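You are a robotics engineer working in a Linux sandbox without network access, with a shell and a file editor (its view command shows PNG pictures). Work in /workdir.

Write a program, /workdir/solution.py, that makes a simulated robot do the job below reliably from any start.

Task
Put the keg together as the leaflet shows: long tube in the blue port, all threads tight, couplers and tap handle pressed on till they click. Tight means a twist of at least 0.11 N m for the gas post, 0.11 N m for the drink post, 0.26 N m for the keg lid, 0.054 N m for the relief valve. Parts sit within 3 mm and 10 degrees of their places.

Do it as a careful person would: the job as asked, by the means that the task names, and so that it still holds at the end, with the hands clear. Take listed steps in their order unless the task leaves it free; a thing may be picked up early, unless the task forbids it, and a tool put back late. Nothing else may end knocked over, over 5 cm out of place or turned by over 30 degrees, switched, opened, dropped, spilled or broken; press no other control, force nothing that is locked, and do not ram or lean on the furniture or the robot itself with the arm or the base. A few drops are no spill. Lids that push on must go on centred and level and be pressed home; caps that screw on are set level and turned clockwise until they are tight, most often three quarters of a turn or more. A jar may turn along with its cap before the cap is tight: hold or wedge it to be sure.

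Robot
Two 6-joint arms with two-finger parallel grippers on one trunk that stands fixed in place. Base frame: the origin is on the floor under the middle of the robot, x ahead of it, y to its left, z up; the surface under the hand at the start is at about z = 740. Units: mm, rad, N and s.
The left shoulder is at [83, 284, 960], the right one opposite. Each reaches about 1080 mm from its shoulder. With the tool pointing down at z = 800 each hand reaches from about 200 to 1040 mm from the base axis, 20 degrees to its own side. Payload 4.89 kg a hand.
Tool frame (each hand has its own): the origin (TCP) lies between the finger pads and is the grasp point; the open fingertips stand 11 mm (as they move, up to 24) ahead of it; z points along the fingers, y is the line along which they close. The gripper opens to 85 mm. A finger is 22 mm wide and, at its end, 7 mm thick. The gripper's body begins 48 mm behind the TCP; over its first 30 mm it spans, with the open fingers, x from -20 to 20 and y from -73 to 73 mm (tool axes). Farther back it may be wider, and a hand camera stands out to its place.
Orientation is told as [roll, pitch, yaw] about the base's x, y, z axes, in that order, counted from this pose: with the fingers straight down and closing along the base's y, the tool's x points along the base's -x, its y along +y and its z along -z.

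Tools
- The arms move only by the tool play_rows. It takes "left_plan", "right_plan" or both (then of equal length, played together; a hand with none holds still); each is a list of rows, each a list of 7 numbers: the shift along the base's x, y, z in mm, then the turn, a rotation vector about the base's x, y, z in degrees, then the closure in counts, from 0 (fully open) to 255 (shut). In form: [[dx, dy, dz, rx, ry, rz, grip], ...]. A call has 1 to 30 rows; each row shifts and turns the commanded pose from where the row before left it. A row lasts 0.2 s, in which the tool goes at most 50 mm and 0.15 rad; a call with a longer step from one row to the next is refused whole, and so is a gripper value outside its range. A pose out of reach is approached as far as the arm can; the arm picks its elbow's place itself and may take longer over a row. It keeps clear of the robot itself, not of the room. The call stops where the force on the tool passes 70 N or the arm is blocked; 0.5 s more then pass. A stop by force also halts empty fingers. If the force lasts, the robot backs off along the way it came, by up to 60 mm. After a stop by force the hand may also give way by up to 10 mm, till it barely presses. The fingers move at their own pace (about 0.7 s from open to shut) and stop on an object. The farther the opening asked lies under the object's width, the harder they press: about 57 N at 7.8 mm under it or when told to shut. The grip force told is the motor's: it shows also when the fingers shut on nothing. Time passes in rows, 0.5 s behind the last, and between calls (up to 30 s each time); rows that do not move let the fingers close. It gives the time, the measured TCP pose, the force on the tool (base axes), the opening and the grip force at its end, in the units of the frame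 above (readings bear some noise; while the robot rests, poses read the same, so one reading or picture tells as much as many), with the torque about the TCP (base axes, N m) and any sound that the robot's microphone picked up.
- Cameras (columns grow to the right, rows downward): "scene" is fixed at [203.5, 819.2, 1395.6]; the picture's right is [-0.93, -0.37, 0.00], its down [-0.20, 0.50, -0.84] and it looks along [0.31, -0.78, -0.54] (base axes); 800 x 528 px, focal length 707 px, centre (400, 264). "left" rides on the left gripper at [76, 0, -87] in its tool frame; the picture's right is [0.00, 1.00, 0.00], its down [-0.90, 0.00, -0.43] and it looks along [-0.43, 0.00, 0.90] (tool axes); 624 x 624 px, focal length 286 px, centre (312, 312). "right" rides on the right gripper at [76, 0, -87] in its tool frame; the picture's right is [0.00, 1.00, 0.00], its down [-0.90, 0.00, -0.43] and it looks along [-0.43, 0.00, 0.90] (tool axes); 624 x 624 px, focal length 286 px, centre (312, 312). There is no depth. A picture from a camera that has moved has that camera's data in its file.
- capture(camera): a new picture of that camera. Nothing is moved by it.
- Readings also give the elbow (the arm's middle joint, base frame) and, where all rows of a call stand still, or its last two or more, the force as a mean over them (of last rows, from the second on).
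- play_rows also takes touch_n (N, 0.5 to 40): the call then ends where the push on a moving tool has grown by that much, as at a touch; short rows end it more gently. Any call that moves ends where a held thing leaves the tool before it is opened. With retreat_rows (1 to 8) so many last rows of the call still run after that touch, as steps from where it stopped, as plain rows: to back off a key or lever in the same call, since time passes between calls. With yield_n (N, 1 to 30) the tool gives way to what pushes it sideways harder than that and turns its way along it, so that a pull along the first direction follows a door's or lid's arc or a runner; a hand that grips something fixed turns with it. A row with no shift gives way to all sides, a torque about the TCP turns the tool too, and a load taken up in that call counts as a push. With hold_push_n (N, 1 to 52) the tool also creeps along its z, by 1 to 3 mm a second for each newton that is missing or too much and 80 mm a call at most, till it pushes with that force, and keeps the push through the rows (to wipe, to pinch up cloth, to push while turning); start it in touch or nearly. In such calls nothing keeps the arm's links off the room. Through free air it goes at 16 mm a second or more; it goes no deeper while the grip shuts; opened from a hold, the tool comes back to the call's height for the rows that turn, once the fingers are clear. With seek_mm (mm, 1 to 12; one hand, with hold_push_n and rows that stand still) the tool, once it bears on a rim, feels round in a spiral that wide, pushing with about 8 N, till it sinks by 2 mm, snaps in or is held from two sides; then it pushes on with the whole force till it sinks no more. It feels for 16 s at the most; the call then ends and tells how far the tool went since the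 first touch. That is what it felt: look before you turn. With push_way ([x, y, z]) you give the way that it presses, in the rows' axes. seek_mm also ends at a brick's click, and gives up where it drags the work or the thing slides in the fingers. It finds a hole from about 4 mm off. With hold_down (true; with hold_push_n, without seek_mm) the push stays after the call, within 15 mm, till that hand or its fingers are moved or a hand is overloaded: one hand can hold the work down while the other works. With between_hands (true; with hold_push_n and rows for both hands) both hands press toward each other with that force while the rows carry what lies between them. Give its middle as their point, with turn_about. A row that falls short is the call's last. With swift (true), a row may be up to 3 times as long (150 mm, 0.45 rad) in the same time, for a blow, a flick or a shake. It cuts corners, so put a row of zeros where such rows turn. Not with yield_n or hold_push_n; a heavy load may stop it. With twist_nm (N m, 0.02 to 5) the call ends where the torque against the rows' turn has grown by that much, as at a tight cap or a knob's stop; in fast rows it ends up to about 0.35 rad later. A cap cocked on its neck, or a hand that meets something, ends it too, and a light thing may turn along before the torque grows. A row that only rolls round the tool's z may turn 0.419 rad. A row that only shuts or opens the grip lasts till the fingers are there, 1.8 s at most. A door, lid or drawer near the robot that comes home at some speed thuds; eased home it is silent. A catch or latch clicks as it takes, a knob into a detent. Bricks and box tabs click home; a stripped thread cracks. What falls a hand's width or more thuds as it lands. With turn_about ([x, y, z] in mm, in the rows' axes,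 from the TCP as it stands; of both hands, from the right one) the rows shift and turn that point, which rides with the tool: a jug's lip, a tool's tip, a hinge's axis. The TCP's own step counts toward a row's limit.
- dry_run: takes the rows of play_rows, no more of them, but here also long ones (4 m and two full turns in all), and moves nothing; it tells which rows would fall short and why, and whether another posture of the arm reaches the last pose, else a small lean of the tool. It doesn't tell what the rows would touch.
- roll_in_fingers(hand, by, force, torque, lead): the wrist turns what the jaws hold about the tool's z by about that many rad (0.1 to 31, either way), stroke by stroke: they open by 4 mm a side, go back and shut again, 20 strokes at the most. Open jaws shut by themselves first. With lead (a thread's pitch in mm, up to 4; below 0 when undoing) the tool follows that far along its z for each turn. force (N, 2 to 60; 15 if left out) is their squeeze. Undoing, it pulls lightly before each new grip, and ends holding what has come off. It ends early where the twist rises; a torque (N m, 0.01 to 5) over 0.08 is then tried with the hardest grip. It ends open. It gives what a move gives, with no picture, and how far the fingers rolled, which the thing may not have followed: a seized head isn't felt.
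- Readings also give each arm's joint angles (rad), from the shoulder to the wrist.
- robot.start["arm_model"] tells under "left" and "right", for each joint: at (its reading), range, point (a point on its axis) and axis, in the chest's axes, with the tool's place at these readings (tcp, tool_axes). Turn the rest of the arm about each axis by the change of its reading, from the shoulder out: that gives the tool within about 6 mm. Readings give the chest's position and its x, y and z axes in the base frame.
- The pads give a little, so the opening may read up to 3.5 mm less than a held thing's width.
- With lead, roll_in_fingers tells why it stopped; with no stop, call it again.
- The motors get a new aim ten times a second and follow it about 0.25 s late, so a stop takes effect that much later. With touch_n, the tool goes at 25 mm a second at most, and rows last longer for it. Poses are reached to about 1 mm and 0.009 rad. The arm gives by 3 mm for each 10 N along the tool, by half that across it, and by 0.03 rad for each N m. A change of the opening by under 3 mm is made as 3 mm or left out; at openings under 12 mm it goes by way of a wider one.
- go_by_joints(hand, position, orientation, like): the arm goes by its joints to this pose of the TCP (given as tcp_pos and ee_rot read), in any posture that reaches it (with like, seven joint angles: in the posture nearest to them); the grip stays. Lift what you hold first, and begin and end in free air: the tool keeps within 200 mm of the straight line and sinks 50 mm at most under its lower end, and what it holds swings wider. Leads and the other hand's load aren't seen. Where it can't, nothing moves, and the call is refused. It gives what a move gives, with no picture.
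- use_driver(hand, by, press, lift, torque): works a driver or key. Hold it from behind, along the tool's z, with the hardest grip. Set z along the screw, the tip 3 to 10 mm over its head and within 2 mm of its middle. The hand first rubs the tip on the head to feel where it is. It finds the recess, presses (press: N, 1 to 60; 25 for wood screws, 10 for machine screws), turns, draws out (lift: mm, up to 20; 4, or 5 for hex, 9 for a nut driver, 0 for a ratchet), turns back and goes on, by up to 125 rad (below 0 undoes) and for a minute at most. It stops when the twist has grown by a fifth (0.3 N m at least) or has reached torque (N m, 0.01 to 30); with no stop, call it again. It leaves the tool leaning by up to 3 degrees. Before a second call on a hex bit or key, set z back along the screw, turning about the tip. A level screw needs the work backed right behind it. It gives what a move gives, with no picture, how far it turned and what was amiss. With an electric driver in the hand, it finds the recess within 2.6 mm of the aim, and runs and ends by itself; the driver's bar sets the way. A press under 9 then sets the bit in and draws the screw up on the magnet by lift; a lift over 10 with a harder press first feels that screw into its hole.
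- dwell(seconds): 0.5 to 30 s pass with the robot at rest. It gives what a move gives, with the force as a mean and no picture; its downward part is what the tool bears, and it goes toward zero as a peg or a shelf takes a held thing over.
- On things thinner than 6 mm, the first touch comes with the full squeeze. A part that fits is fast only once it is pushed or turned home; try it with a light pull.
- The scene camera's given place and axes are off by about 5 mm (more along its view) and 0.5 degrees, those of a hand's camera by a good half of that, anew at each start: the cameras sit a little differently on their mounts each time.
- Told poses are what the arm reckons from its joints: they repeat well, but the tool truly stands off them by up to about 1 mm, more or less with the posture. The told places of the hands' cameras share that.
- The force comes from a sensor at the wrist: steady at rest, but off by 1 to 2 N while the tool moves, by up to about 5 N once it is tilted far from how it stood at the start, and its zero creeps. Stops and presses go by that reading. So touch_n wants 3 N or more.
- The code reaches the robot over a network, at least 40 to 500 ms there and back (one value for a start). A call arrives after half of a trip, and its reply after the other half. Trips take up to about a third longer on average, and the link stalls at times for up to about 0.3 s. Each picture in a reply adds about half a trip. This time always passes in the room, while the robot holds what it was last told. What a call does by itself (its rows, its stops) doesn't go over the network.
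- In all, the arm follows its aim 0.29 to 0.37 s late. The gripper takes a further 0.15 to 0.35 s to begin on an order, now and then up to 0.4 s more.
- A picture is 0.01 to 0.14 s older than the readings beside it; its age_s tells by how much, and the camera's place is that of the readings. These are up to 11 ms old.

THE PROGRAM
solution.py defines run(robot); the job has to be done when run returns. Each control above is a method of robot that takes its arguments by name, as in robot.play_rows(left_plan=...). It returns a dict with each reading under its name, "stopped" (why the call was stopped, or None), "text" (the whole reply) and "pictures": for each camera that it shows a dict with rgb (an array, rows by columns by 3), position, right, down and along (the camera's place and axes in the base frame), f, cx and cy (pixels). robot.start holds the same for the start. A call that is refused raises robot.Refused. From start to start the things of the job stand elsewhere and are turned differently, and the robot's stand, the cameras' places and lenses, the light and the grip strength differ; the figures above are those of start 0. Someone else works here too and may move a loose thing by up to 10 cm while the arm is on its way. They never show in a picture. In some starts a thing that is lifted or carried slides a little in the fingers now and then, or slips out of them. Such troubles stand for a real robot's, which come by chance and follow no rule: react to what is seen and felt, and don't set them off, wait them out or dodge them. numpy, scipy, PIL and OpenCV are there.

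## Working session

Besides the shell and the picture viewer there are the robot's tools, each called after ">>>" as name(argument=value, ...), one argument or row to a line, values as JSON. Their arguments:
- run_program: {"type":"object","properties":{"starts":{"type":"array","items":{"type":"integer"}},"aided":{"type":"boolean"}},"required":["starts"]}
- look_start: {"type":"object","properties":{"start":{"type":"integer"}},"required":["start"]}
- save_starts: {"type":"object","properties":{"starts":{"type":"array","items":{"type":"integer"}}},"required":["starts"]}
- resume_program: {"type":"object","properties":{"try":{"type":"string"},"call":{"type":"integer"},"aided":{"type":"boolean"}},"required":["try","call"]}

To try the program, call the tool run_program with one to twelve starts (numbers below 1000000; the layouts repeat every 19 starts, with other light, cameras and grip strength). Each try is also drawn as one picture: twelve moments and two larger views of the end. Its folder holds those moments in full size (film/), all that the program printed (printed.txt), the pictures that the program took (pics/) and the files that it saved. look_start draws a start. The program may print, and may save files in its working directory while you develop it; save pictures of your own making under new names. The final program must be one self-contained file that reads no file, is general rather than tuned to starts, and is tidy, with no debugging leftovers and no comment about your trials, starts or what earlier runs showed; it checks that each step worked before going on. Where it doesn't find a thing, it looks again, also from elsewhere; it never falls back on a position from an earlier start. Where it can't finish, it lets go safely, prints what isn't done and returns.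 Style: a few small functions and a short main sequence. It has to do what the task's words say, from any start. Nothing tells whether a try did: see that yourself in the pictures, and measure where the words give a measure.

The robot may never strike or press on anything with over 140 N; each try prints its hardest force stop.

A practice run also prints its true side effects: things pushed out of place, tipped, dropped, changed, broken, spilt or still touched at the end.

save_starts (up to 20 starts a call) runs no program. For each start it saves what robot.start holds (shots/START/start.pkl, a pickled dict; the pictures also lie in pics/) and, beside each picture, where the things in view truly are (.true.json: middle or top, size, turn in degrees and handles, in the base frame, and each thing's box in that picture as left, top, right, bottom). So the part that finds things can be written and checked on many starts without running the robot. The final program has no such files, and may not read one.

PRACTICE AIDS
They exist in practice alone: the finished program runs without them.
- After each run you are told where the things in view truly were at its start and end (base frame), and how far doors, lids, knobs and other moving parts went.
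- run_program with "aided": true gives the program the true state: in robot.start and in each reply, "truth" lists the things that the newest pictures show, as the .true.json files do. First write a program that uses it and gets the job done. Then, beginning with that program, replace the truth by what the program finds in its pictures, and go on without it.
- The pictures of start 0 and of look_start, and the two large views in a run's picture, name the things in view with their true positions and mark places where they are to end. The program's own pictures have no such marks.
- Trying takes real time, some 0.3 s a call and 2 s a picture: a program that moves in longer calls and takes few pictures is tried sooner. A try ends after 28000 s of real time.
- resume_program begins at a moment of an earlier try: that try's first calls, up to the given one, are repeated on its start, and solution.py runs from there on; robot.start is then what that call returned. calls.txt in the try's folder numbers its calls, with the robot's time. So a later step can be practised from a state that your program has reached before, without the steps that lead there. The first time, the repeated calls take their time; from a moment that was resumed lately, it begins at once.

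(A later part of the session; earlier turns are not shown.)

```bash
cd /workdir; cat src/c_parts.py src/d_arm.py
```

```text
# ---------------------------------------------------------------- the keg and its parts (z runs up each part from its foot)

def rod(start, end, radius):
    """A round bar between two points of a part's x-z plane."""
    (x0, z0), (x1, z1) = start, end
    length, lean = np.hypot(x1 - x0, z1 - z0), np.degrees(np.arctan2(x1 - x0, z1 - z0))
    return Lathe([(0, 0), (radius, 0), (radius, length), (0, length)], shift(x0, 0, z0) @ turn(Y, lean))


def tube(length):
    head = length - 8.7
    return [Lathe([(0, 0), (4, 0), (4, head), (7, head), (7, length), (5.3, length), (5.3, head + 2), (0, head + 2)])]


KEG_TOP, PORT_TOP, NECK_TOP, KEG_RADIUS = 125.0, 141.5, 147.0, 88.5
BLUE, RED = 62.1, -62.1                      # the ports' places along the keg's x
KEG = [Lathe([(0, 0), (87, 0), (87, 121), (83.5, KEG_TOP), (23.9, KEG_TOP), (23.9, NECK_TOP), (19.9, NECK_TOP - 1),
              (19.9, 0.5), (0, 0.5)])]
KEG += [Lathe([(5.4, 100), (7.9, 100), (7.9, PORT_TOP), (5.4, PORT_TOP)], shift(x), [(18, KEG_TOP)]) for x in (BLUE, RED)]
POPPET = [Lathe([(0, 0), (4.3, 0), (4.3, 23.8), (2.5, 23.8), (2.5, 27.5), (0, 27.5)], lines=[(4.3, 19)])]
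POST = [Lathe([(0, 12.3), (11, 12.3), (11, 26.4), (8.4, 26.4), (8.4, 42), (5.2, 42), (5.2, 30), (0, 30)],
              lines=[(8.4, 35.7)]), Nut(8.3, 11.6, 12.3)]
GASKET = [Lathe([(16, 0), (19.6, 0), (19.6, 7.6), (24, 7.6), (24, 9.7), (16, 9.7)])]
LID = [Lathe([(25, 0), (28.5, 0), (27.7, 21.4), (5, 21.4), (5, 29.5), (0, 29.5), (0, 17), (25, 17)])]
VALVE = [Lathe([(6.4, 0), (9.7, 0), (9.7, 18.7), (2.9, 20), (2.9, 24.5), (0, 24.5), (0, 11), (6.4, 11)],
               lines=[(9.7, 11.2)])]
COUPLER = [(0, 18), (8.6, 18), (8.6, 1.6), (15.4, 0), (15.4, 15.7), (13, 15.7), (13, 42), (11, 44)]
GAS_COUPLER = [Lathe(COUPLER + [(0, 44)]), rod((10, 32.4), (30, 32.4), 3.4)]
TAP_COUPLER = [Lathe(COUPLER + [(3.5, 44), (3.5, 55), (0, 55)]),
               rod((10, 29.4), (37, 29.4), 4.9), rod((40.5, 27.6), (45.8, 13.1), 4.9)]
HANDLE = [Lathe([(4.6, 0), (8.8, 0), (8.8, 11.8), (8, 19.8), (11, 49.6), (8, 52), (0, 52), (0, 12), (4.6, 12)])]


def lying(height, droop=0, roll=0):
    """The pose of a part on its side; `height` is that of the middle of its foot."""
    return shift(z=height) @ turn(Y, 90 + droop) @ turn(Z, roll)


class Kind:
    """What is known about a part beforehand.

    tint: its redness, blueness and brightness against the mat.  mark: the place on its axis whose level shows it best.
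    rests: how it stands or lies.  top: where the fingertips reach when it is held from above, and its width there.
    foot: how far up the fingers reach when it is held from the side, and its width there.  wall: for a ring, the
    radius at which it is pinched.
    """

    def __init__(self, name, shape, tint, mark, rests, top, foot, wall=0):
        self.name, self.shape, self.tint, self.mark, self.rests = name, shape, np.array(tint), mark, rests
        self.top, self.foot, self.wall = top, foot, wall
        self.length = shape[0].outline[:, 1].max()
        self.round, self.spouted = len(shape) == 1, len(shape) > 1 and not isinstance(shape[1], Nut)


STEEL, UPRIGHT = (0.12, -0.12, 0.1), np.eye(4)
LONG_TUBE = Kind("long tube", tube(138.6), STEEL, 138.6, [shift(z=4)], (131, 14), (85, 8))
SHORT_TUBE = Kind("short tube", tube(56.5), STEEL, 56.5, [UPRIGHT], (49, 14), (38, 8))
SPRUNG_POPPET = Kind("poppet", POPPET, (0.16, -0.24, 0.2), 23.8, [UPRIGHT], (13, 8.6), (10.5, 8.6))
DRINK_POST = Kind("drink post", POST, (-0.2, 0.22, -0.1), 13, [lying(11.5, 3)], (15, 22), (12, 27))
GAS_POST = Kind("gas post", POST, (0.76, -0.21, -0.2), 13, [lying(11.5, 3)], (15, 22), (12, 27))
NECK_GASKET = Kind("gasket", GASKET, (0.52, -0.63, 0.05), 10, [UPRIGHT], (5.5, 12), (0, 0), wall=17.8)
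KEG_LID = Kind("lid", LID, (0.12, -0.11, 0.45), 22, [UPRIGHT], (10, 57), (9, 57))
RELIEF_VALVE = Kind("relief valve", VALVE, (0.27, -0.87, 0), 10, [lying(10)], (10.5, 20), (8, 20))
GREY_COUPLER = Kind("gas coupler", GAS_COUPLER, (0.14, -0.14, 0.05), 22,
                    [lying(16.4, 4, -68), lying(16.4, 4, 68)], (20, 26), (15, 30))
BLACK_COUPLER = Kind("tap coupler", TAP_COUPLER, (0.14, -0.14, -0.6), 22,
                     [lying(16.4, 4, -72), lying(16.4, 4, 72)], (20, 26), (15, 30))
TAP_HANDLE = Kind("tap handle", HANDLE, (0.37, -0.35, -0.3), 26, [lying(8.6, -3)], (30, 22), (16, 17.5))


class Step:
    """A part's place on the keg.  The heights are those of its foot: on meeting the keg, at rest on it, and home."""

    def __init__(self, kind, x, meets, rests, home=None, thread=None, spin=0):
        self.kind, self.x, self.meets, self.rests, self.home = kind, x, meets, rests, home or rests
        self.thread, self.spin = thread, spin                # a thread's pitch, and the twist (N m) that is tight

    def pose(self, height):
        return shift(self.x, 0, height) @ turn(Z, self.spin)


STEPS = [Step(LONG_TUBE, BLUE, 142, 12.8), Step(SHORT_TUBE, RED, 142, 94.8),
         Step(SPRUNG_POPPET, BLUE, 152, 143), Step(SPRUNG_POPPET, RED, 152, 143),
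         Step(DRINK_POST, BLUE, 170, 133, 129, thread=(1.5, 0.11)), Step(GAS_POST, RED, 170, 133, 129, thread=(1.5, 0.11)),
         Step(NECK_GASKET, 0, 147, 140), Step(KEG_LID, 0, 150, 143, 134, thread=(3, 0.26)),
         Step(RELIEF_VALVE, 0, 164, 160, 155.5, thread=(1.5, 0.054)),
         Step(GREY_COUPLER, RED, 171, 157.7, 155.7, spin=90), Step(BLACK_COUPLER, BLUE, 171, 157.7, 155.7, spin=-90),
         Step(TAP_HANDLE, BLUE, 211, 201.7, 200)]
# ---------------------------------------------------------------- one arm

CRUISE = 1055.0                                              # the fingers cross the table at this height
GAPE, SQUEEZE = 12.0, 5.5                                    # how much wider than a part they open, and narrower they shut
PLAY = np.array([0.5, 0.5, 0.5, 0.0045, 0.0045, 0.0045])     # how closely they follow their aim


class Trouble(Exception):
    """Something did not go as planned."""


def reach_of_tips(opening):
    """How far the fingertips stand ahead of the TCP."""
    return 10.6 + 55 * (np.cos(np.arcsin(opening / 114.3 - 0.091)) - 0.757)


class Arm:
    JOINTS = [0, 1, 3, 4, 5, 6]

    def __init__(self, robot, name):
        self.robot, self.name = robot, name
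        self.side = 1 if name == "left" else -1
        model, chest = robot.start["arm_model"][name], robot.start["chest position"]
        self.rest, self.limits, self.pivots, self.axes = (
            np.array(model[key], float)[self.JOINTS] for key in ("at", "range", "point", "axis"))
        self.pivots += chest
        self.axes /= norm(self.axes, axis=1, keepdims=True)
        self.tool = shift(*np.add(model["tcp"], chest))
        self.tool[:3, :3] = Rotation.from_matrix(np.transpose(model["tool_axes"])).as_matrix()
        self.mount = np.eye(4)           # how the camera sits off its told place
        self.aim, self.counts = None, 0
        self.sounds = []
        self.read(robot.start)

    def read(self, reply):
        """Take in a reply.  The aim is the pose last commanded, which the tool follows only to within a small step."""
        self.reply = reply
        self.pose = shift(*reply[self.name + "_tcp_pos"])
        self.pose[:3, :3] = Rotation.from_euler("xyz", reply[self.name + "_ee_rot"]).as_matrix() * [-1, 1, -1]
        self.force = np.array(reply[self.name + "_wrist_force"], float)
        self.torque = reply[self.name + "_moment"][2]
        self.width, self.squeeze = reply[self.name + "_gripper_width"], reply[self.name + "_grasp_force"]
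        self.sounds.append(str(reply.get("heard")))
        self.joints = np.array(reply[self.name + "_joint angles"], float)[self.JOINTS]
        lag = np.zeros(6) if self.aim is None or reply.get("stopped") else step_between(self.pose, self.aim)
        self.aim = stepped(self.pose, np.clip(lag, -PLAY, PLAY))
        return reply

    def forward(self, joints):
        """The tool's pose, and each joint's pivot and axis, at these angles."""
        pose, pivots, axes = np.eye(4), [], []
        for pivot, axis, angle in zip(self.pivots, self.axes, joints - self.rest):
            pivots.append(apply(pose, pivot))
            axes.append(pose[:3, :3] @ axis)
            pose = pose @ shift(*pivot) @ twist([0, 0, 0, *(angle * axis)]) @ shift(*-pivot)
        return pose @ self.tool, np.array(pivots), np.array(axes)

    def solve(self, target):
        """Joint angles for a pose in the arm's usual posture, or None."""
        joints = self.rest.copy()
        for _ in range(40):
            pose, pivots, axes = self.forward(joints)
            miss = step_between(pose, target) / [300, 300, 300, 1, 1, 1]
            if norm(miss) < 1e-3:
                joints[5] = (joints[5] + np.pi) % (2 * np.pi) - np.pi
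                inside = np.all((joints > self.limits[:, 0] + 0.05) & (joints < self.limits[:, 1] - 0.05))
                return joints if inside else None
            slopes = np.c_[np.cross(axes, pose[:3, 3] - pivots) / 300, axes].T
            change = slopes.T @ np.linalg.solve(slopes @ slopes.T + 1e-3 * np.eye(6), miss)
            joints += change * min(1, 0.6 / np.abs(change).max())
        return None

    def rows_to(self, target, pace, count=1):
        """Rows that take the TCP along a straight line while the wrist turns the way its joints allow."""
        whole = step_between(self.aim, target)
        count = int(np.ceil(max(count, norm(whole[:3]) / pace, norm(whole[3:]) / 0.13)))
        turns = [whole[3:] / count] * count
        if norm(whole[3:]) > 0.3:
            goal = self.solve(target)
            if goal is None:
                raise Trouble(f"the {self.name} arm cannot reach its goal")
            count = max(count, int(np.ceil(np.abs(goal - self.joints)[3:].sum() / 0.13)))
            between = [self.forward(joints)[0] for joints in np.linspace(self.joints, goal, count + 1)[1:-1]]
            turns = [step_between(a, b)[3:] for a, b in zip([self.aim, *between], [*between, target])]
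            if max(map(norm, turns)) > 0.145:
                return self.rows_to(target, pace, count + 3)
        return [[*whole[:3] / count, *np.degrees(angles), self.counts] for angles in turns]

    def can_travel(self, target):
        """Whether the way across and down to a pose is in reach and clear of the robot itself."""
        above = raised(target, max(0, CRUISE - target[2, 3]))
        goal = self.solve(above)
        if goal is None:
            return False
        midway = self.forward((self.joints + goal) / 2)[0]
        midway[:3, 3] = (self.aim + above)[:3, 3] / 2
        steps = [step_between(a, b) for a, b in itertools.pairwise([self.aim, midway, above, target])]
        rows = [[*step[:3].tolist(), *np.degrees(step[3:]).tolist(), self.counts] for step in steps]
        return "fall short" not in self.robot.dry_run(**{self.name + "_plan": rows})["text"]

    def play(self, rows, **options):
        """Play rows; tells why they were stopped, if they were."""
        for first in range(0, len(rows), 30):
            plan = [[float(value) for value in row] for row in rows[first:first + 30]]
            for row in plan:
                self.aim = stepped(self.aim, [*row[:3], *np.radians(row[3:6])])
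            if self.read(self.robot.play_rows(**{self.name + "_plan": plan}, **options))["stopped"]:
                return self.reply["stopped"]
        return None

    def move(self, target, pace=40):
        """Go to a pose through free air."""
        for _ in range(3):
            if np.all(np.abs(step_between(self.pose, target)) < 1.2 * PLAY):
                return
            stop = self.play(self.rows_to(target, pace))
            if stop:
                raise Trouble(f"the {self.name} arm was stopped: {stop}")
        if norm(self.pose[:3, 3] - target[:3, 3]) > 3:
            raise Trouble(f"the {self.name} arm fell short of its goal")

    def feel(self, target, newtons, pace=5):
        """Go towards a pose until something is touched; tells whether it was."""
        return self.play(self.rows_to(target, pace), touch_n=newtons) is not None

    def jaws(self, opening):
        self.counts = int(np.clip(round(255 * (1 - opening / 85)), 0, 255))
        self.play([[0, 0, 0, 0, 0, 0, self.counts]])

    def grips(self):
        return self.squeeze > 2 and self.width > 3

    def look(self):
        view = View(self.robot.capture(camera=self.name)["pictures"][self.name])
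        view.camera = view.camera @ self.mount
        for box in gripper_boxes(self.width)[:-2]:
            view.ignore(apply(self.pose, grid(*box)))
        return view

    def lower(self, target, what, pace=5):
        """Go to a pose close to things, touching nothing."""
        if self.feel(target, 6, pace) and norm(self.pose[:3, 3] - target[:3, 3]) > 2.5:
            raise Trouble(f"the fingers met something at the {what}")

    def travel(self, target, height=CRUISE):
        """Go up to a height, across and down to a pose."""
        height = max(height, target[2, 3], self.pose[2, 3])
        self.move(raised(self.aim, height - self.aim[2, 3]))
        self.move(raised(target, height - target[2, 3]))
        self.move(target)

    def park(self):
        self.travel(tool_down([420, 560 * self.side, CRUISE]))

    def withdraw(self):
        """Loosen the grip, draw the fingers back and park."""
        if self.grips():
            self.jaws(self.width + GAPE)
        if self.pose[2, 2] > -0.85:
            self.move(self.pose @ shift(z=-70))
        self.park()


def gripper_boxes(opening):
    """The gripper and its camera as boxes in the tool's frame: ranges along x, y and z."""
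    tip, pad = reach_of_tips(opening), opening / 2
    boxes = []
    for side in (-1, 1):
        boxes += [((-11.5, 11.5), (side * (pad - 0.5), side * (pad + 8)), (tip - 38, tip)),
                  ((-14, 14), (side * pad, side * (pad + 28)), (tip - 58, tip - 36)),
                  ((-20, 20), (side * min(pad, 8), side * (pad / 3 + 59)), (-90, -48)),
                  ((-20, 20), (side * (pad - 2), side * (pad + 14)), (-55, tip - 44))]
    return boxes + [((-38, 38), (-45, 45), (-150, -58)), ((-45, 45), (-45, 45), (-250, -150)),
                    ((40, 100), (-30, 30), (-130, -78))]
```

```bash
cd /workdir; cat src/e_find.py src/f_bench.py
```

```text
# ---------------------------------------------------------------- finding things in the pictures

CORNER, SIZE = np.array([140.0, -620.0]), (760, 1060)     # the plan of the table, one pixel to the millimetre
SEEN = 0.25                                               # a thing is there if this share of its edges agrees


def plan(view, image, level):
    """An image of a view, laid out on the level plane at this height: rows run along x, columns along y."""
    lens = np.array([[view.focal, 0, view.centre[0]], [0, view.focal, view.centre[1]], [0, 0, 1]])
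    warp = lens @ (inv(view.camera) @ shift(*CORNER, level))[:3, [1, 0, 3]]
    return cv2.warpPerspective(image, warp, SIZE[::-1], flags=cv2.INTER_LINEAR | cv2.WARP_INVERSE_MAP)


def cells(points):
    """The rows and columns of the plan that lie under points."""
    return tuple(np.clip(np.round(np.asarray(points)[..., :2] - CORNER).astype(int), 0, np.subtract(SIZE, 1)).T)


def near(points, distance):
    """The part of the plan within a distance of what some points enclose."""
    outline = cv2.convexHull(np.int32(np.c_[cells(points)[::-1]]))
    free = cv2.fillConvexPoly(np.ones(SIZE, np.uint8), outline, 0)
    return cv2.distanceTransform(free, cv2.DIST_L2, cv2.DIST_MASK_PRECISE) <= distance


def study(view):
    """Give a view its tints (redness, blueness and brightness against the mat, which is the bluest large thing in
    sight) and a weight for each pixel that favours the ones which look straight down."""
    colour = np.log(view.image + 8) @ np.float32([[1, 0, 1 / 3], [-1, -1, 1 / 3], [0, 1, 1 / 3]])
    spots = view.pixels(apply(inv(view.camera), grid(np.arange(220, 800, 8), np.arange(-500, 300, 8), [TABLE])))[None]
    seen = sample(colour, spots)[sample(view.usable, spots) > 0]
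    blue = seen @ [-1, 1, 0]
    view.tints = colour - np.median(seen[blue >= np.percentile(blue, 70)], 0)
    rows, columns = np.indices(view.usable.shape)
    rays = np.dstack([columns - view.centre[0], rows - view.centre[1], 0 * rows + view.focal]) @ view.camera[:3, :3].T
    view.steep = np.float32(np.exp(-5 * (rays[..., 0] ** 2 + rays[..., 1] ** 2) / np.minimum(rays[..., 2], -1) ** 2))
    return view


def likeness(tint, wanted):
    """From 1 where a tint is as wanted to 0 where it is far from that."""
    red, blue = wanted[:2] / (wanted[:2] @ wanted[:2])
    scales = np.array([[red, blue, 0], [blue, -red, 0], [0, 0, 1]]) / [0.45, 0.3, 0.4]
    misses = (tint - np.float32(wanted)) @ np.float32(scales)
    return np.exp(-0.5 * np.einsum("...i,...i", misses, misses))


def mosaic(views, level):
    """What the views agree on at one height: the edges' directions (as doubled angles), and the tints."""
    total, weights = np.zeros(SIZE + (5,), np.float32), np.full(SIZE + (1,), 0.02, np.float32)
    for view in views:
        image, weight = plan(view, np.log(view.image + 25), level), plan(view, view.steep * view.usable, level)[..., None]
        gx, gy = (cv2.Sobel(image, cv2.CV_32F, dx, 1 - dx, scale=1 / 8) for dx in (0, 1))
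        xx, xy, yy = (np.einsum("ijk,ijk->ij", a, b) for a, b in ((gx, gx), (gx, gy), (gy, gy)))
        edges = np.dstack([xx - yy, 2 * xy]) / (xx + yy + 0.03 ** 2)[..., None]
        total += weight * np.dstack([edges, plan(view, view.tints, level)])
        weights += weight
    return np.split(total / weights, [2], axis=2)


def stencil(shape, pose, level):
    """Three kernels for a shape seen from above: its edges near one height as `mosaic` gives them, and its body."""
    points, tangents = visible_edges(shape, apply(inv(pose), [0, 0, 600]), 0.7)
    points, tangents = apply(pose, points), tangents @ pose[:3, :3].T
    weight = np.exp(-((points[:, 2] - level) / 8) ** 2) * norm(tangents[:, :2], axis=1)
    angle = 2 * np.arctan2(tangents[:, 0], -tangents[:, 1])
    half = int(np.abs(points[:, :2]).max()) + 11
    across = np.arange(-half, half + 1)
    edges = np.zeros((len(across), len(across), 2), np.float32)
    np.add.at(edges, tuple(np.round(points[:, :2] + half).astype(int).T),
              weight[:, None] * np.c_[np.cos(angle), np.sin(angle)] / weight.sum())
    room = apply(inv(pose), grid(across, across, level + np.arange(-6, 16, 1.5)))
    body = np.any([solid.contains(room) for solid in shape], 0).reshape(len(across), len(across), -1).any(2)
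    gap = ndimage.distance_transform_edt(~body)
    around = (gap > 4) & (gap < 10)
    return cv2.split(np.dstack([cv2.GaussianBlur(edges, (0, 0), 0.8), body / body.sum() - around / around.sum()]))


def laid(kind, rest, place, yaw):
    """The pose of a part that rests on the table in some way, with its mark over a place."""
    return shift(*place[:2], TABLE) @ turn(Z, yaw) @ shift(*-apply(rest, [0, 0, kind.mark])[:2]) @ rest


def guesses(kind, views, rests, odds):
    """The poses that suit a part's outline and tint, weighted by the odds on the plan, the likeliest first."""
    found = []
    for rest in rests:
        level = apply(rest, [0, 0, kind.mark])[2]
        edges, tint = mosaic(views, TABLE + level)
        layers = [*cv2.split(edges), likeness(tint, kind.tint)]
        best = best_yaw = np.zeros(SIZE)
        for yaw in [0] if kind.round and abs(rest[2, 2]) > 0.99 else range(0, 360, 12):
            kernels = stencil(kind.shape, raised(laid(kind, rest, (0, 0), yaw), -TABLE), level)
            cosine, sine, contrast = (cv2.filter2D(layer, -1, kernel) for layer, kernel in zip(layers, kernels))
            score = odds * (cosine + sine) * np.sqrt(np.maximum(contrast, 0) + 0.04)
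            best, best_yaw = np.maximum(best, score), np.where(score > best, yaw, best_yaw)
        for at in map(tuple, np.argwhere((best == ndimage.maximum_filter(best, 25)) & (best > 0.02))):
            found.append((best[at], laid(kind, rest, CORNER + at, best_yaw[at])))
    return sorted(found, key=lambda guess: -guess[0])


def refine(shape, pose, views, spread, strides=()):
    """Fit a pose to the views.  `spread`: how far it may be off along, and in rad about, the base's axes."""
    x, agreement = search(shape, views, lambda x, view: inv(view.camera) @ stepped(pose, x), spread, strides)
    return stepped(pose, x), agreement


def refine_on_table(kind, pose, views, strides=()):
    spin = 0.003 if kind.round and abs(pose[2, 2]) > 0.99 else 0.15
    return refine(kind.shape, pose, views, [2, 2, 0.3, 0.003, 0.003, spin], strides)


def locate(kind, views, rests, odds):
    """The poses at which a part may be, each with its merit, the best first."""
    found = []
    for score, pose in guesses(kind, views, rests, odds)[:6]:
        mark = apply(pose, [[[0, 0, kind.mark]]])
        seeing = sorted(views, key=lambda view: -sample(view.steep * view.usable, view.pixels(apply(inv(view.camera), mark))).sum())
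        pose, agreement = refine_on_table(kind, pose, seeing[:4])
        found.append((score * agreement, pose))
    return sorted(found, key=lambda guess: -guess[0])


def find_keg(views):
    """The keg's rough pose: its place from the rims on its top, its turn from the blue and the red disc."""
    edges, tint = mosaic(views, TABLE + KEG_TOP)
    x, y = np.indices((181, 181)) - 90
    angle, radius = np.arctan2(y, x), np.hypot(x, y)
    rims = np.exp(-((radius - 85) / 3) ** 2) + np.exp(-((radius - 22) / 3) ** 2)
    score = sum(cv2.filter2D(edges[..., i], -1, rims * wave(2 * angle)) for i, wave in enumerate((np.cos, np.sin)))
    centre = CORNER + np.unravel_index(np.argmax(score), SIZE)
    blue, spots = tint @ [-1, 1, 0], grid(*[range(-28, 29)] * 2, [0])
    disc, around = norm(spots, axis=1) < 18, norm(spots, axis=1) > 20

    def suits(pose):
        ports = [blue[cells(apply(pose, spots + [x, 0, 0]))] for x in (BLUE, RED)]
        return np.diff([port[around].mean() - port[disc].mean() for port in ports])[0]

    return max((shift(*centre, TABLE) @ turn(Z, yaw) for yaw in range(0, 360, 2)), key=suits)


def bare_mat(view):
    red, blue, bright = cv2.split(cv2.blur(view.tints, (3, 3)))
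    mask = (abs(red - blue) < 0.15) & (abs(red + blue) < 0.09) & (bright > -1.3) & (view.image.max(2) < 240)
    labels, _ = ndimage.label(ndimage.binary_opening(mask & (view.usable > 0), iterations=2))
    return np.uint8((labels > 0) & (np.bincount(labels.ravel())[labels] > 1500))


def carve(views, keg):
    """The mat's extent on the plan, and how high things may stand on each spot.

    Wherever a view shows bare mat, the air on the way to it is free.  Near and to the left of the mat all is low.
    """
    mats = [bare_mat(view) for view in views]
    heights = np.full(SIZE, 280, np.float32)
    for level in [*range(272, 60, -8), *range(60, -1, -4)]:
        heights[np.any([plan(view, mat, TABLE + level) for view, mat in zip(views, mats)], 0)] = level
    row, column = cells(keg[:3, 3])
    front = max(np.flatnonzero((heights[:row] == 0).mean(1) < 0.15), default=0)
    left = column + min(np.flatnonzero((heights[:, column:] == 0).mean(0) < 0.05), default=SIZE[1])
    mat = np.zeros(SIZE, bool)
    mat[front + 12:, :left - 12] = True
    return mat, TABLE + np.where(mat, heights, np.clip(2 * ndimage.distance_transform_edt(~mat) - 60, 0, 60))

# ---------------------------------------------------------------- the table, and where the hands have room

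HOVER = 120.0            # a grasp is approached from this far back
ATTEMPTS = 8


class Loose:
    """A part that is not yet on the keg: where it was seen and, while it is held, by which arm and how."""

    def __init__(self, kind, pose):
        self.kind, self.pose = kind, pose
        self.arm = self.grip = None                      # the grip is the part's pose in the tool's frame


class Bench:
    """The two arms and what is known about the table."""

    def __init__(self, robot):
        self.arms = [Arm(robot, "left"), Arm(robot, "right")]
        self.built = list(KEG)           # the solids of the keg as far as it is put together
        self.loose = []
        self.keg = self.mat = self.ground = None

    def other(self, arm):
        return self.arms[arm is self.arms[0]]

    def park(self):
        for arm in self.arms:
            arm.park()

    def survey(self, kinds, aside):
        """Look the whole table over: the keg, parts of these kinds, and all that is in the way."""
        views = {arm: sweep(arm, aside) for arm in self.arms}
        self.keg = find_keg(sum(views.values(), []))
        for arm in self.arms:
            self.calibrate(arm, views[arm])
        views = sum(views.values(), [])
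        for view in views:
            view.ignore(skin(KEG[:1], self.keg))
        self.mat, self.ground = carve(views, self.keg)
        self.ground[near(self.keg[:3, 3], KEG_RADIUS + 8)] = TABLE
        odds = cv2.blur(np.float32(self.ground == TABLE), (61, 61)) * self.mat * ~near(self.keg[:3, 3], KEG_RADIUS)
        self.loose = []
        for kind in sorted(set(kinds), key=lambda kind: (-kind.top[1], -kind.tint[0], kind.name)):
            found = locate(kind, views, kind.rests, odds)
            log("found", kind, found)
            for merit, pose in found[:kinds.count(kind)]:
                self.loose.append(Loose(kind, pose))
                odds[near(skin(kind.shape, pose), 4)] = 0
                if kind is not LONG_TUBE:
                    self.ground[near(skin(kind.shape, pose), 12)] = TABLE

    def calibrate(self, arm, far_views):
        """Find the keg and the camera's true seat on the gripper together, from views all round the keg."""
        top, views = skin(self.built, self.keg)[:, 2].max(), []
        for yaw, height in ((0, 115), (0, 50), (90, 50), (-90, 50), (-165, 50)):
            arm.travel(tool_down([*self.keg[:2, 3], top + height], arm.side * yaw), 0 if views else CRUISE)
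            views.append(arm.look())
        arm.park()

        def keg(x):
            return self.keg @ twist([x[6], x[7], 0, 0, 0, x[8]])

        x, agreement = fit(self.built, views, lambda x, view: inv(view.camera @ twist(x[:6])) @ keg(x),
                           [3, 3, 3, 0.006, 0.006, 0.006, 5, 5, 0.05], WIDE)
        log("cal", agreement, x)
        if agreement < SEEN:
            raise Trouble("the keg is not where it was seen")
        arm.mount, self.keg = arm.mount @ twist(x[:6]), keg(x)
        for view in far_views:
            view.camera = view.camera @ twist(x[:6])

    def heights(self, but=None):
        """How high things stand on the plan, leaving out one loose part."""
        heights = self.ground.copy()
        heights[near(self.keg[:3, 3], KEG_RADIUS)] = TABLE + KEG_TOP
        things = [(part.kind.shape, part.pose) for part in self.loose if part is not but]
        for shape, pose in things + [(self.built, self.keg)]:
            points = skin(shape, pose)
            np.maximum.at(heights, cells(points), points[:, 2])
        return heights

    def free_spot(self):
        """The middle of the widest bare patch of the mat that both hands reach."""
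        bare = (self.heights() < TABLE + 5) & self.mat & near(grid((320, 640), (-220, 220)), 0)
        return [*CORNER + np.unravel_index(np.argmax(ndimage.distance_transform_edt(bare)), SIZE), TABLE]


def sweep(arm, aside):
    """Views of the arm's side of the table from above; the farthest look back from over the leaflets."""
    views = []
    for y, xs in zip((90, 280) if arm.side > 0 else (-100, -290, -480), itertools.cycle((1, -1))):
        for x in (300, 460, 620, 790)[::xs]:
            arm.travel(tool_down([x, y + aside, CRUISE], -150 * arm.side * (x > 700)))
            views.append(study(arm.look()))
    arm.park()
    return views


def spread_out(heights, margin):
    return cv2.dilate(np.float32(heights), cv2.getStructuringElement(cv2.MORPH_ELLIPSE, (2 * margin + 1,) * 2))


@functools.cache
def gripper_points(opening):
    return np.vstack([grid(*(np.linspace(*ends, int(abs(ends[1] - ends[0]) / 7) + 2) for ends in box))
                      for box in gripper_boxes(opening)])


def is_clear(points, heights):
    return np.all(points[:, 2] > heights[cells(points)])


def arm_is_clear(arm, pose, heights):
    """Whether the arm reaches a pose with its forearm and wrist clear of all that stands on the table."""
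    joints = arm.solve(pose)
    if joints is None:
        return False
    _, (_, _, elbow, forearm, wrist, _), axes = arm.forward(joints)
    ball = grid(*[np.linspace(-1, 1, 15)] * 2, [-0.2])
    ball = ball[norm(ball, axis=1) < 1]
    ball[:, 2] = -np.sqrt(1 - ball[:, 0] ** 2 - ball[:, 1] ** 2)
    links = [(elbow, forearm + 0.1 * (forearm - elbow)), (forearm, wrist + 20 * axes[3] * np.sign(axes[3] @ (wrist - forearm))),
             (wrist, apply(pose, [0, 0, -243]))]
    middles = np.vstack([np.linspace(*link, 12) for link in links])
    return is_clear((middles[:, None] + 52 * ball).reshape(-1, 3), heights)


def stands(pose):
    return pose[2, 2] > 0.9


def from_above(kind, yaw=0, lean=0):
    """The tool's pose, in the part's frame, that holds it by its top."""
    tips, width = kind.top
    return turn(Z, yaw) @ about([0, 0, tips + 3], turn(Y, lean)) @ tool_down([0, kind.wall, tips + reach_of_tips(width)])


def from_the_side(pose, along, width, yaw, lean, roll):
    """The tool's pose that holds a lying part at a place on its axis, with the fingertips just above the table."""
    tool = tool_down(apply(pose, [0, 0, along]), heading(pose[:3, 2]) + yaw) @ turn(X, roll) @ turn(Y, lean)
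    corners = apply(tool, grid((-11.5, 11.5), (-width / 2 - 15, width / 2 + 15), [reach_of_tips(width)]))
    return tool @ shift(z=(TABLE + 1.5 - corners[:, 2].min()) / tool[2, 2])


def takings(kind, grip):
    """The ways, in the part's frame, in which a second hand can take it by its top without touching the first."""
    low, high = np.sort(gripper_boxes(kind.foot[1])).T.swapaxes(1, 2)
    for yaw in (90, -90, 60, -60, 120, -120, 0, 180) if not kind.spouted else (0, 180):
        points = apply(grip @ from_above(kind, yaw), gripper_points(kind.top[1] + GAPE))[:, None]
        if not np.all((points > low) & (points < high), 2).any():
            yield from_above(kind, yaw)


def grasps(kind, pose):
    """The ways to take a part: cost, tool pose and width.  A lying part is taken by its foot, or else by its ends."""
    if stands(pose):
        yaws = heading(pose[:3, 0]) - np.array([0, 180]) if kind.spouted else range(-180, 180, 15)
        for yaw, lean in itertools.product(yaws, (0, -8, 8, -16, 16, -24, 24)):
            yield abs(yaw) / 30 + abs(lean), pose @ from_above(kind, yaw - heading(pose[:3, 0]), lean), kind.top[1]
        return
    for yaw, lean, roll in itertools.product((0, 180, 90, -90), (0, -7, 7, -14, 14, -22, 22), (0, -5, 5, -10, 10, -15, 15)):
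        along, width = (kind.length / 2, kind.length) if yaw % 180 else (kind.foot[0] - 11, kind.foot[1])
        tool = from_the_side(pose, along, width, yaw, lean, roll)
        bite = pose[2, 3] - apply(tool, grid([0], (-width / 2, width / 2), [reach_of_tips(width)]))[:, 2].max()
        if width < 85 - GAPE and bite > (-3 if yaw % 180 else 2):
            yield 100 * (yaw % 180 > 0) + 3 * (yaw > 0) + abs(lean) + 1.5 * abs(roll), tool, width


def choose_grasp(bench, part):
    """The arm, tool pose and width that take a part most simply, with room to spare and the part in sight."""
    kind, pose, heights = part.kind, part.pose, bench.heights(but=part)
    rooms = {margin: spread_out(heights, margin) for margin in (12, 7, 3)}
    options = [(cost + 2 * (12 - margin) + max(0, -arm.side * pose[1, 3] / 8), arm, margin, tool, width)
               for cost, tool, width in grasps(kind, pose) for arm in bench.arms for margin in rooms]
    for cost, arm, margin, tool, width in sorted(options, key=lambda option: option[0]):
        hand = np.vstack([gripper_points(width + GAPE) - [0, 0, back] for back in (0, 40, 80, HOVER)])
        sight = np.linspace(apply(tool, [0, 0, 35]), apply(tool, [76, 0, -87]), 30)
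        if (is_clear(apply(tool, hand), rooms[margin]) and is_clear(sight[sight[:, 2] > TABLE + 45], rooms[3])
                and arm_is_clear(arm, tool, rooms[3])
                and (stands(pose) or width == kind.length or list(takings(kind, inv(tool) @ pose)))
                and arm.can_travel(tool)):
            log("choice", kind.name, arm.name, cost, margin, width, np.degrees(np.arcsin(tool[2, :2])))
            return arm, tool, width
    raise Trouble(f"there is no room for a hand at the {kind.name}")
```

```bash
cd /workdir; cat src/g_work.py; cat dev/y_common.py dev/y2.py dev/build.sh dev/ed.py
```

```text
# ---------------------------------------------------------------- fetching a part

def spot_again(part, view):
    """Correct a part's pose from a close view.  A lying part may also point another way than it seemed to."""
    kind, pose = part.kind, part.pose
    part.pose, agreement = refine_on_table(kind, pose, [view], (3, 3))
    if not stands(pose):
        rivals = (laid(kind, rest, apply(pose, [0, 0, kind.mark]), heading(pose[:3, 2]) + yaw)
                  for rest in kind.rests if not stands(rest) for yaw in range(0, 360, 45 if kind.round else 180))
        rival, better = max((refine_on_table(kind, pose, [view]) for pose in rivals), key=lambda result: result[1])
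        log("rival", agreement, better)
        if better > agreement + 0.05:
            part.pose, agreement = rival, better
    log("pre", kind, part.pose, agreement, view)
    if agreement < SEEN:
        raise Trouble(f"the {kind.name} is not where it was seen")


def approach(arm, part, tool, width):
    """Bring the open fingers round a part, looking on the way.  Tells whether it lies as the grasp was planned for."""
    points, planned = skin(part.kind.shape, np.eye(4)), part.pose
    clear = apply(planned, points)[:, 2].max() - apply(tool, [0, 0, reach_of_tips(width)])[2] + 8
    arm.jaws(width + GAPE)
    arm.travel(tool @ shift(z=-HOVER))
    for back in (HOVER, clear + 35, clear, 0):
        goal = part.pose @ inv(planned) @ tool
        arm.lower(raised(goal, tool[2, 3] - goal[2, 3]) @ shift(z=-back), part.kind.name)
        spot_again(part, arm.look())
        if norm(apply(part.pose, points) - apply(planned, points), axis=1).max() > 7:
            arm.move(tool @ shift(z=-HOVER))
            return False
    return True


def grasp(arm, part, pose, width):
    """Close the fingers on a part that is at this pose; they draw it to their middle."""
    arm.jaws(width - SQUEEZE)
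    log("grasp", part.kind, arm)
    if not arm.grips() or arm.width > width + 5:
        raise Trouble(f"the fingers missed the {part.kind.name}")
    part.arm, part.grip = arm, inv(arm.pose) @ pose
    part.grip[1, 3] -= apply(part.grip, [0, 0, part.kind.length / 2])[1] + part.kind.wall


def put_down(part):
    """Set a held part on the table, at the pose noted for it."""
    arm, part.arm = part.arm, None
    arm.travel(raised(part.pose, 25) @ inv(part.grip))
    arm.feel(raised(part.pose, -10) @ inv(part.grip), 4, pace=2)
    arm.withdraw()


def pick_up(bench, part):
    """Lift a part.  One that can only be taken by its ends is first moved to where there is more room."""
    for _ in range(5):
        bench.park()
        arm, tool, width = choose_grasp(bench, part)
        if approach(arm, part, tool, width):
            grasp(arm, part, part.pose, width)
            arm.move(raised(arm.pose, 30), pace=15)
            if width != part.kind.length:
                return
            part.pose = shift(*(bench.free_spot() - apply(part.pose, [0, 0, width / 2]))[:2]) @ part.pose
            put_down(part)
    raise Trouble(f"the {part.kind.name} does not stay in one place")


def check_grip(part, slide=2.0):
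    """Look how the part sits in the fingers, where it may have turned or slid by about so far.  Gives the view."""
    arm, kind, view = part.arm, part.kind, part.arm.look()
    pads = [0, 0, reach_of_tips(arm.width) - 5]

    def grip(x):
        return shift(*x[:3]) @ about(pads, turn(Y, x[3])) @ part.grip @ turn(Z, x[4])

    x, agreement = search(kind.shape, [view], lambda x, view: inv(view.camera) @ arm.pose @ grip(x),
                          [2, 1, slide + 0.01, 1 + slide, 0.01 if kind.round else 4], (2, 1.5, 1.5 * slide, 3 * slide))
    log("held", part, x, agreement, view, grip(x))
    if agreement < SEEN or not arm.grips():
        raise Trouble(f"the {kind.name} is not in the fingers as it should be")
    part.grip = grip(x)
    return view


def hand_over(bench, step, part):
    """Pass a part that is held from the side to the other hand, which takes it by its top."""
    kind, giver = part.kind, part.arm
    taker = bench.other(giver)
    taker.jaws(kind.top[1] + GAPE)
    offer = shift(*bench.keg[:2, 3], CRUISE) @ turn(Z, 90 * taker.side) @ turn(Y, 45)
    offer = offer @ turn(Z, -heading(inv(part.grip)[:3, 2]))
    giver.move(raised(giver.pose, CRUISE - giver.pose[2, 3]))
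    giver.move(offer @ inv(part.grip))
    check_grip(part)
    pose = giver.pose @ part.grip
    ways = [way for way in takings(kind, part.grip) if taker.solve(pose @ way) is not None
            and taker.solve(seat(bench, step, inv(way), step.rests)) is not None]
    if not ways:
        raise Trouble(f"the other hand cannot take the {kind.name}")
    way = min(ways, key=lambda way: (pose @ way)[0, 0])
    clear, views = kind.length - kind.top[0] + 6, []
    taker.move(pose @ way @ shift(z=-clear - 100))
    for aside, back in ((45, clear + 50), (0, clear)):
        taker.move(pose @ way @ shift(-aside, 0, -back))
        views.append(taker.look())
    pose, agreement = refine(kind.shape, pose, views, [1.5, 1.5, 1.5, 0.02, 0.02, 0.02], (2.5, 2.5, 2.5))
    log("offer", kind, step_between(giver.pose @ part.grip, pose), agreement, views[-1], pose)
    if agreement < SEEN:
        raise Trouble(f"the {kind.name} is not seen in the fingers")
    taker.move(pose @ way @ shift(z=-clear))
    taker.lower(pose @ way, kind.name)
    grasp(taker, part, pose, kind.top[1])
    part.pose = tool_down(bench.free_spot()) @ part.grip
    part.pose[2, 3] = TABLE
    giver.withdraw()


def let_go(bench):
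    """Take the hands away, and put what one of them holds back on the table."""
    held = {part.arm: part for part in bench.loose if part.arm and part.arm.grips()}
    for arm in bench.arms:
        if arm not in held:
            arm.withdraw()
    for part in held.values():
        put_down(part)


# ---------------------------------------------------------------- putting it on the keg

def seat(bench, step, grip, height):
    """The tool's pose that holds a step's part over its place, with its foot at this height."""
    pose = bench.keg @ step.pose(height)
    if not step.kind.spouted:
        pose = pose @ turn(Z, -heading(-(pose @ inv(grip))[:3, 0]))
    return pose @ inv(grip)


def follow_keg(bench, views, screen=()):
    """Correct the keg's pose from close views."""
    keg, agreement = refine([*bench.built, *screen], bench.keg, views, [2, 2, 0.01, 1e-4, 1e-4, 0.02],
                            (2.5, 2.5, 0, 0, 0, 0.06))
    log("keg", step_between(bench.keg, keg), agreement)
    if agreement < 1.3 * SEEN:
        raise Trouble("the keg is not where it was seen")
    bench.keg = keg


def hover(bench, step, part, slide):
    """Hold the part over a step's place and look at both."""
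    part.arm.travel(seat(bench, step, part.grip, step.meets + 15), 0)
    view = check_grip(part, slide)
    view.ignore(skin(part.kind.shape, part.arm.pose @ part.grip))
    follow_keg(bench, [view])


def touch_off(bench, step, part):
    """Touch the keg's flat top with the part's foot, which tells how far the part reaches out of the fingers."""
    arm, aside = part.arm, shift(*bench.keg[:3, :3] @ [-step.x, -58 if step.spin < 0 else 58, 0])
    arm.travel(aside @ seat(bench, step, part.grip, step.meets + 15), 0)
    arm.lower(aside @ seat(bench, step, part.grip, KEG_TOP + 12), "keg")
    if not arm.feel(aside @ seat(bench, step, part.grip, KEG_TOP - 10), 4, pace=2):
        raise Trouble(f"the {part.kind.name} does not touch the keg")
    gap = (arm.pose @ part.grip)[2, 3] - TABLE - KEG_TOP
    log("gap", gap)
    part.grip = shift(z=gap) @ part.grip


def peck(bench, step, part):
    """Feel down to the part's rest; where it catches on a rim, try a little to each side.  Tells whether it is in."""
    arm, height = part.arm, step.meets + 2
    for radius, angle in [(0, 0), *itertools.product((0.9, 1.8), (0, 180, 60, 240, 120, 300))]:
        aside = shift(*apply(turn(Z, angle), radius * X))
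        arm.move(aside @ seat(bench, step, part.grip, height + 2), pace=10)
        arm.feel(aside @ seat(bench, step, part.grip, step.rests - 2), 4, pace=2)
        height = (arm.pose @ part.grip)[2, 3] - TABLE
        log("down", step, arm.pose @ part.grip, bench)
        if height < step.rests + (4.5 if part.kind.wall else 3):
            return True
    return False


def set_down(bench, step, part):
    """Lower the part on to its place till it rests there, and let go."""
    arm, kind = part.arm, part.kind
    arm.travel(seat(bench, step, part.grip, step.meets + 15))
    for _ in range(2):
        hover(bench, step, part, 2)
        if kind.shape[0].outline[:, 0].max() < 20:
            touch_off(bench, step, part)
            hover(bench, step, part, 0)
        if peck(bench, step, part):
            arm.jaws(kind.top[1] + GAPE)
            return bench.loose.remove(part)
    raise Trouble(f"the {kind.name} does not go into its place")


def inspect(bench, arm, step, height):
    """Look from two sides whether a step's part stands in its place at this height.  Gives its pose on the keg."""
    kind, views = step.kind, []
    top = TABLE + step.rests + kind.length
    for yaw in (0, 90 * arm.side):
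        arm.travel(tool_down([*apply(bench.keg, [step.x, 0, 0])[:2], top + 45], yaw), 0)
        views.append(arm.look())
    follow_keg(bench, views, placed(kind.shape, step.pose(height), drawn=False))
    shape, spin = kind.shape + placed(bench.built, inv(step.pose(height)), drawn=False), 0 if kind.round else 0.3
    pose, agreement = refine(shape, bench.keg @ step.pose(height), views, [1, 1, 3, 0.02, 0.02, spin + 1e-3], (0, 0, 3, 0, 0, spin))
    miss = step_between(step.pose(height), inv(bench.keg) @ pose)
    log("inspect", step, miss, agreement, views, shape, pose, bench)
    if agreement < SEEN or norm(miss[:2]) > 3 or pose[2, 2] < 0.99 or kind.spouted and abs(miss[5]) > 0.14:
        raise Trouble(f"the {kind.name} does not sit in its place")
    return inv(bench.keg) @ pose


def screw(bench, arm, step, height):
    """Turn a part from this height down to the end of its thread."""
    kind, tool = step.kind, seat(bench, step, inv(from_above(step.kind)), height)
    arm.travel(raised(tool, kind.length - kind.top[0] + 6), 0)
    arm.lower(tool, kind.name)
    for _ in range(4):
        if arm.read(arm.robot.roll_in_fingers(hand=arm.name, by=20, force=25, torque=0.08, lead=step.thread[0]))["stopped"]:
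            break
    arm.jaws(kind.top[1] + GAPE)


def tighten(bench, arm, step):
    """Twist a part till it has borne well over what counts as tight.  The hand presses down, so that the keg stays put."""
    kind, enough, rest = step.kind, 1.3 * step.thread[1] + 0.025, [[0, 0, 0, 0, 0, 0, 255]] * 3
    arm.lower(seat(bench, step, inv(from_above(kind)), step.home), kind.name)
    arm.read(arm.robot.dwell(seconds=0.5))
    slack, seen = arm.torque, []
    arm.jaws(0)
    arm.play([[0, 0, -1.5, 0, 0, 0, 255]] * 2 + rest)
    for _ in range(50):
        arm.play([[0, 0, 0, 0, 0, -1.2, 255]] + rest)
        borne = arm.torque - slack
        seen.append(borne)
        if borne > enough:
            break
    log("twist", kind.name, seen)
    arm.jaws(kind.top[1] + GAPE)
    if borne < enough:
        raise Trouble(f"the {kind.name} does not get tight")


def press(bench, arm, step):
    """Press a part with the shut fingertips till it clicks."""
    top = tool_down(apply(bench.keg, [step.x, 0, step.rests + step.kind.length + reach_of_tips(0)]))
    arm.travel(raised(top, 10), 0)
    arm.jaws(0)
    arm.sounds.clear()
    arm.feel(raised(top, -6), 4, pace=2)
    for _ in range(20):
        if "snap" in arm.sounds or arm.force[2] > 54:
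            break
        arm.play([[0, 0, -0.75, 0, 0, 0, 255]] * 2 + [[0, 0, 0, 0, 0, 0, 255]] * 2)
    log("press", arm.force, arm.pose[2, 3] - top[2, 3])
    arm.move(raised(top, 15), pace=10)
    arm.jaws(step.kind.top[1] + GAPE)
    if "snap" not in arm.sounds:
        raise Trouble(f"the {step.kind.name} does not click")


def bring(bench, step):
    """Fetch a step's part and set it on the keg.  Gives the arm that did."""
    part = next((part for part in bench.loose if part.kind is step.kind), None)
    if part is None:
        raise Trouble(f"the {step.kind.name} is not to be seen")
    pick_up(bench, part)
    if not stands(part.pose):
        hand_over(bench, step, part)
    set_down(bench, step, part)
    return part.arm


def fasten(bench, arm, step):
    """Screw or press a part home, if it needs that, and see that it is there."""
    pose = inspect(bench, arm, step, step.rests)
    if step.thread:
        screw(bench, arm, step, np.clip(pose[2, 3], step.home, step.rests))
        tighten(bench, arm, step)
    elif step.home != step.rests:
        press(bench, arm, step)
    if step.home != step.rests:
        pose = inspect(bench, arm, step, step.home)
    if abs(pose[2, 3] - step.home) > 2.8:
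        raise Trouble(f"the {step.kind.name} is not home")
    bench.built += placed(step.kind.shape, shift(step.x, 0, step.home) @ turn(Z, heading(pose[:3, 0])))


def run(robot):
    bench, to_do, fitter = Bench(robot), list(STEPS), None
    for attempt in range(ATTEMPTS + 1):
        try:
            let_go(bench)
            if not to_do or attempt == ATTEMPTS:
                break
            bench.survey([step.kind for step in to_do[bool(fitter):]], (0, 50, -50)[attempt % 3])
            while to_do:
                fitter = fitter or bring(bench, to_do[0])
                fasten(bench, fitter, to_do[0])
                to_do, fitter = to_do[1:], None
        except (Trouble, robot.Refused) as trouble:
            print("Trouble:", trouble)
            log("trouble", str(trouble))
    print("Not done: " + ", ".join(step.kind.name for step in to_do) if to_do else "The keg is put together.")

import pickle,time,traceback
from PIL import Image
np.set_printoptions(precision=2,suppress=True,linewidth=200)
TRUTH={}
NAMES={'long tube':'long dip tube','short tube':'short gas tube','poppet':'sprung poppet','gasket':'neck gasket','lid':'keg lid'}
def note(r):
    t=r.get('truth')
    if isinstance(t,dict): t=t.get('things',t)
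    seen={}
    for x in t or []: seen.setdefault(x['name'],[]).append(x)
    for n,l in seen.items():
        if n=='sprung poppet' and len(l)==1 and n in TRUTH:
            old=TRUTH[n]; TRUTH[n]=l+[o for o in old if norm(np.subtract(o['centre'],l[0]['centre']))>15][:1]
        else: TRUTH[n]=l
PICS=[]
import builtins
LOG=open('log.txt','w')
def say(*a): builtins.print(*a,file=LOG,flush=True)
class Spy:
    def __init__(s,r): s.r=r; s.start=r.start; s.Refused=r.Refused; s.n=0; s.t=0; s.w={'left':85,'right':85}; note(r.start)
    def __getattr__(s,k):
        def f(**a):
            r=getattr(s.r,k)(**a); s.n+=1; note(r); s.t=r.get('t',s.t); s.w={h:r.get(h+'_gripper_width',s.w[h]) for h in s.w}
            extra=[l for l in r['text'].split('\n') if not l.startswith(('left_','right_','t:','chest','left joints','right joints','truth','pictures'))]
            if k=='capture': PICS.append((s.n,a['camera'],r['pictures'][a['camera']],s.w.get(a['camera'])))
            elif extra and 'changed by as much as was asked' not in extra[0] or len(extra)>1: say('   #%d'%s.n,k,*[e[:300] for e in extra])
            return r
        return f
NP=[0]
def overlay(view,shape,pose,tag,half=80,s=3,gain=.7):
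    pose=inv(view.camera)@pose
    pts,t=visible_edges(shape,inv(pose)[:3,3],3.5*np.linalg.norm(pose[:3,3])/view.focal)
    if not len(pts): return
    uv=view.pixels(apply(pose,pts)); c=(uv.min(0)+uv.max(0))/2
    M=np.array([[s,0,half*s-c[0]*s],[0,s,half*s-c[1]*s]],float)
    im=cv2.warpAffine(view.rgb,M,(2*half*s,2*half*s),flags=cv2.INTER_CUBIC)
    im=(255*(im/255.)**gain).astype(np.uint8)
    ok=sample(view.usable,uv[None])[0]>0
    for p,k in zip(uv,ok): cv2.circle(im,tuple(np.round((p-c+half)*s).astype(int)),1,(0,255,0) if k else (255,0,255),-1)
    NP[0]+=1; Image.fromarray(im).save('o%03d_%s.jpg'%(NP[0],tag.replace(' ','_')),quality=88)
def true_error(kind,pose):
    p=skin(kind.shape,pose); c=(p.min(0)+p.max(0))/2
    l=TRUTH.get(NAMES.get(kind.name,kind.name),[])
    return min((np.subtract(t['centre'],c) for t in l),key=norm,default=np.full(3,np.nan))
RB=[None]; FITS=[]
def tr(kind,bench=None,at=None):
    l=TRUTH.get(NAMES.get(kind.name,kind.name),[])
    if not l: return 'none'
    t=l[0] if at is None else min(l,key=lambda t:norm(np.subtract(t['centre'],at)))
    return 'T %s z%s tilt %s yaw %s'%(np.round(apply(inv(bench.keg),t['centre'])[:2],1) if bench else t['centre'],np.subtract(t['foot_top_z'],740),t['tilt'],t['yaw'])
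def deg(x): return np.array(x)*[1,1,1,57.3,57.3,57.3]
def log(tag,*a):
    p=lambda *x: say('#%d t%d'%(RB[0].n,RB[0].t),tag,*x)
    if tag=='found':
        k,f=a; p(k.name,[(round(float(m),3),round(float(norm(true_error(k,q))))) if np.isfinite(true_error(k,q)[0]) else round(float(m),3) for m,q in f[:3]])
    elif tag=='pre':
        k,pose,s,v=a; FITS.append((RB[0].n,'table',k.name,[RB[0].n],pose)); p(k.name,'%.2f'%s,true_error(k,pose)); overlay(v,k.shape,pose,'pre_'+k.name)
    elif tag=='grasp': p(a[0].name,a[1].name,'w',a[1].width,'gf',a[1].squeeze,'lean %.0f'%np.degrees(np.arccos(-a[1].pose[2,2])))
    elif tag=='held':
        part,x,s,v,g=a; FITS.append((RB[0].n,'held',part.kind.name,[RB[0].n],part.arm.pose@g,part.arm.pose,part.grip)); p(part.kind.name,x,'%.2f'%s,true_error(part.kind,part.arm.pose@g),'tilt %.1f'%np.degrees(np.arccos((part.arm.pose@g)[2,2])),tr(part.kind,None,part.arm.pose[:3,3])); overlay(v,part.kind.shape,part.arm.pose@g,'held_'+part.kind.name)
    elif tag=='offer':
        k,d,s,v,pose=a; p(k.name,deg(d),'%.2f'%s,true_error(k,pose)); overlay(v,k.shape,pose,'offer_'+k.name)
    elif tag=='keg': p(deg(a[0])[[0,1,5]],'%.2f'%a[1])
    elif tag in('down','seek'): p(a[0].kind.name,apply(inv(a[2].keg),a[1][:3,3])-[a[0].x,0,a[0].rests])
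    elif tag=='inspect':
        st,d,s,V,shape,pose,b=a; FITS.append((RB[0].n,'keg',st.kind.name,[q[0] for q in PICS[-2:]],pose,b.keg,STEPS.index(st))); p(st.kind.name,deg(d),'%.2f'%s,tr(st.kind,b,pose[:3,3]))
        for v in V: overlay(v,shape,pose,'insp_'+st.kind.name)
    else: p(*[np.round(x,3) if not isinstance(x,str) else x for x in a])
_run=run
def run(robot):
    RB[0]=robot=Spy(robot)
    try: _run(robot)
    except Exception: print(traceback.format_exc()[-200:]); say(traceback.format_exc())
    pickle.dump(FITS,open('fits.pkl','wb'))
    pickle.dump((PICS,TRUTH,{k:v for k,v in robot.start.items() if k!='pictures'}),open('data.pkl','wb'))
#!/bin/bash
# usage: build.sh letters [tail files...]
cd /workdir; L=$1; shift
cat $(ls src/[$L]_*.py) "$@" > solution.py; python3 -m py_compile solution.py && wc -l solution.py
def edit(f,*pairs):
    f=f if '/' in f else '/workdir/src/'+f
    s=open(f).read()
    for a,b in zip(pairs[::2],pairs[1::2]):
        assert a in s,(f,a)
        s=s.replace(a,b)
    open(f,'w').write(s)
```

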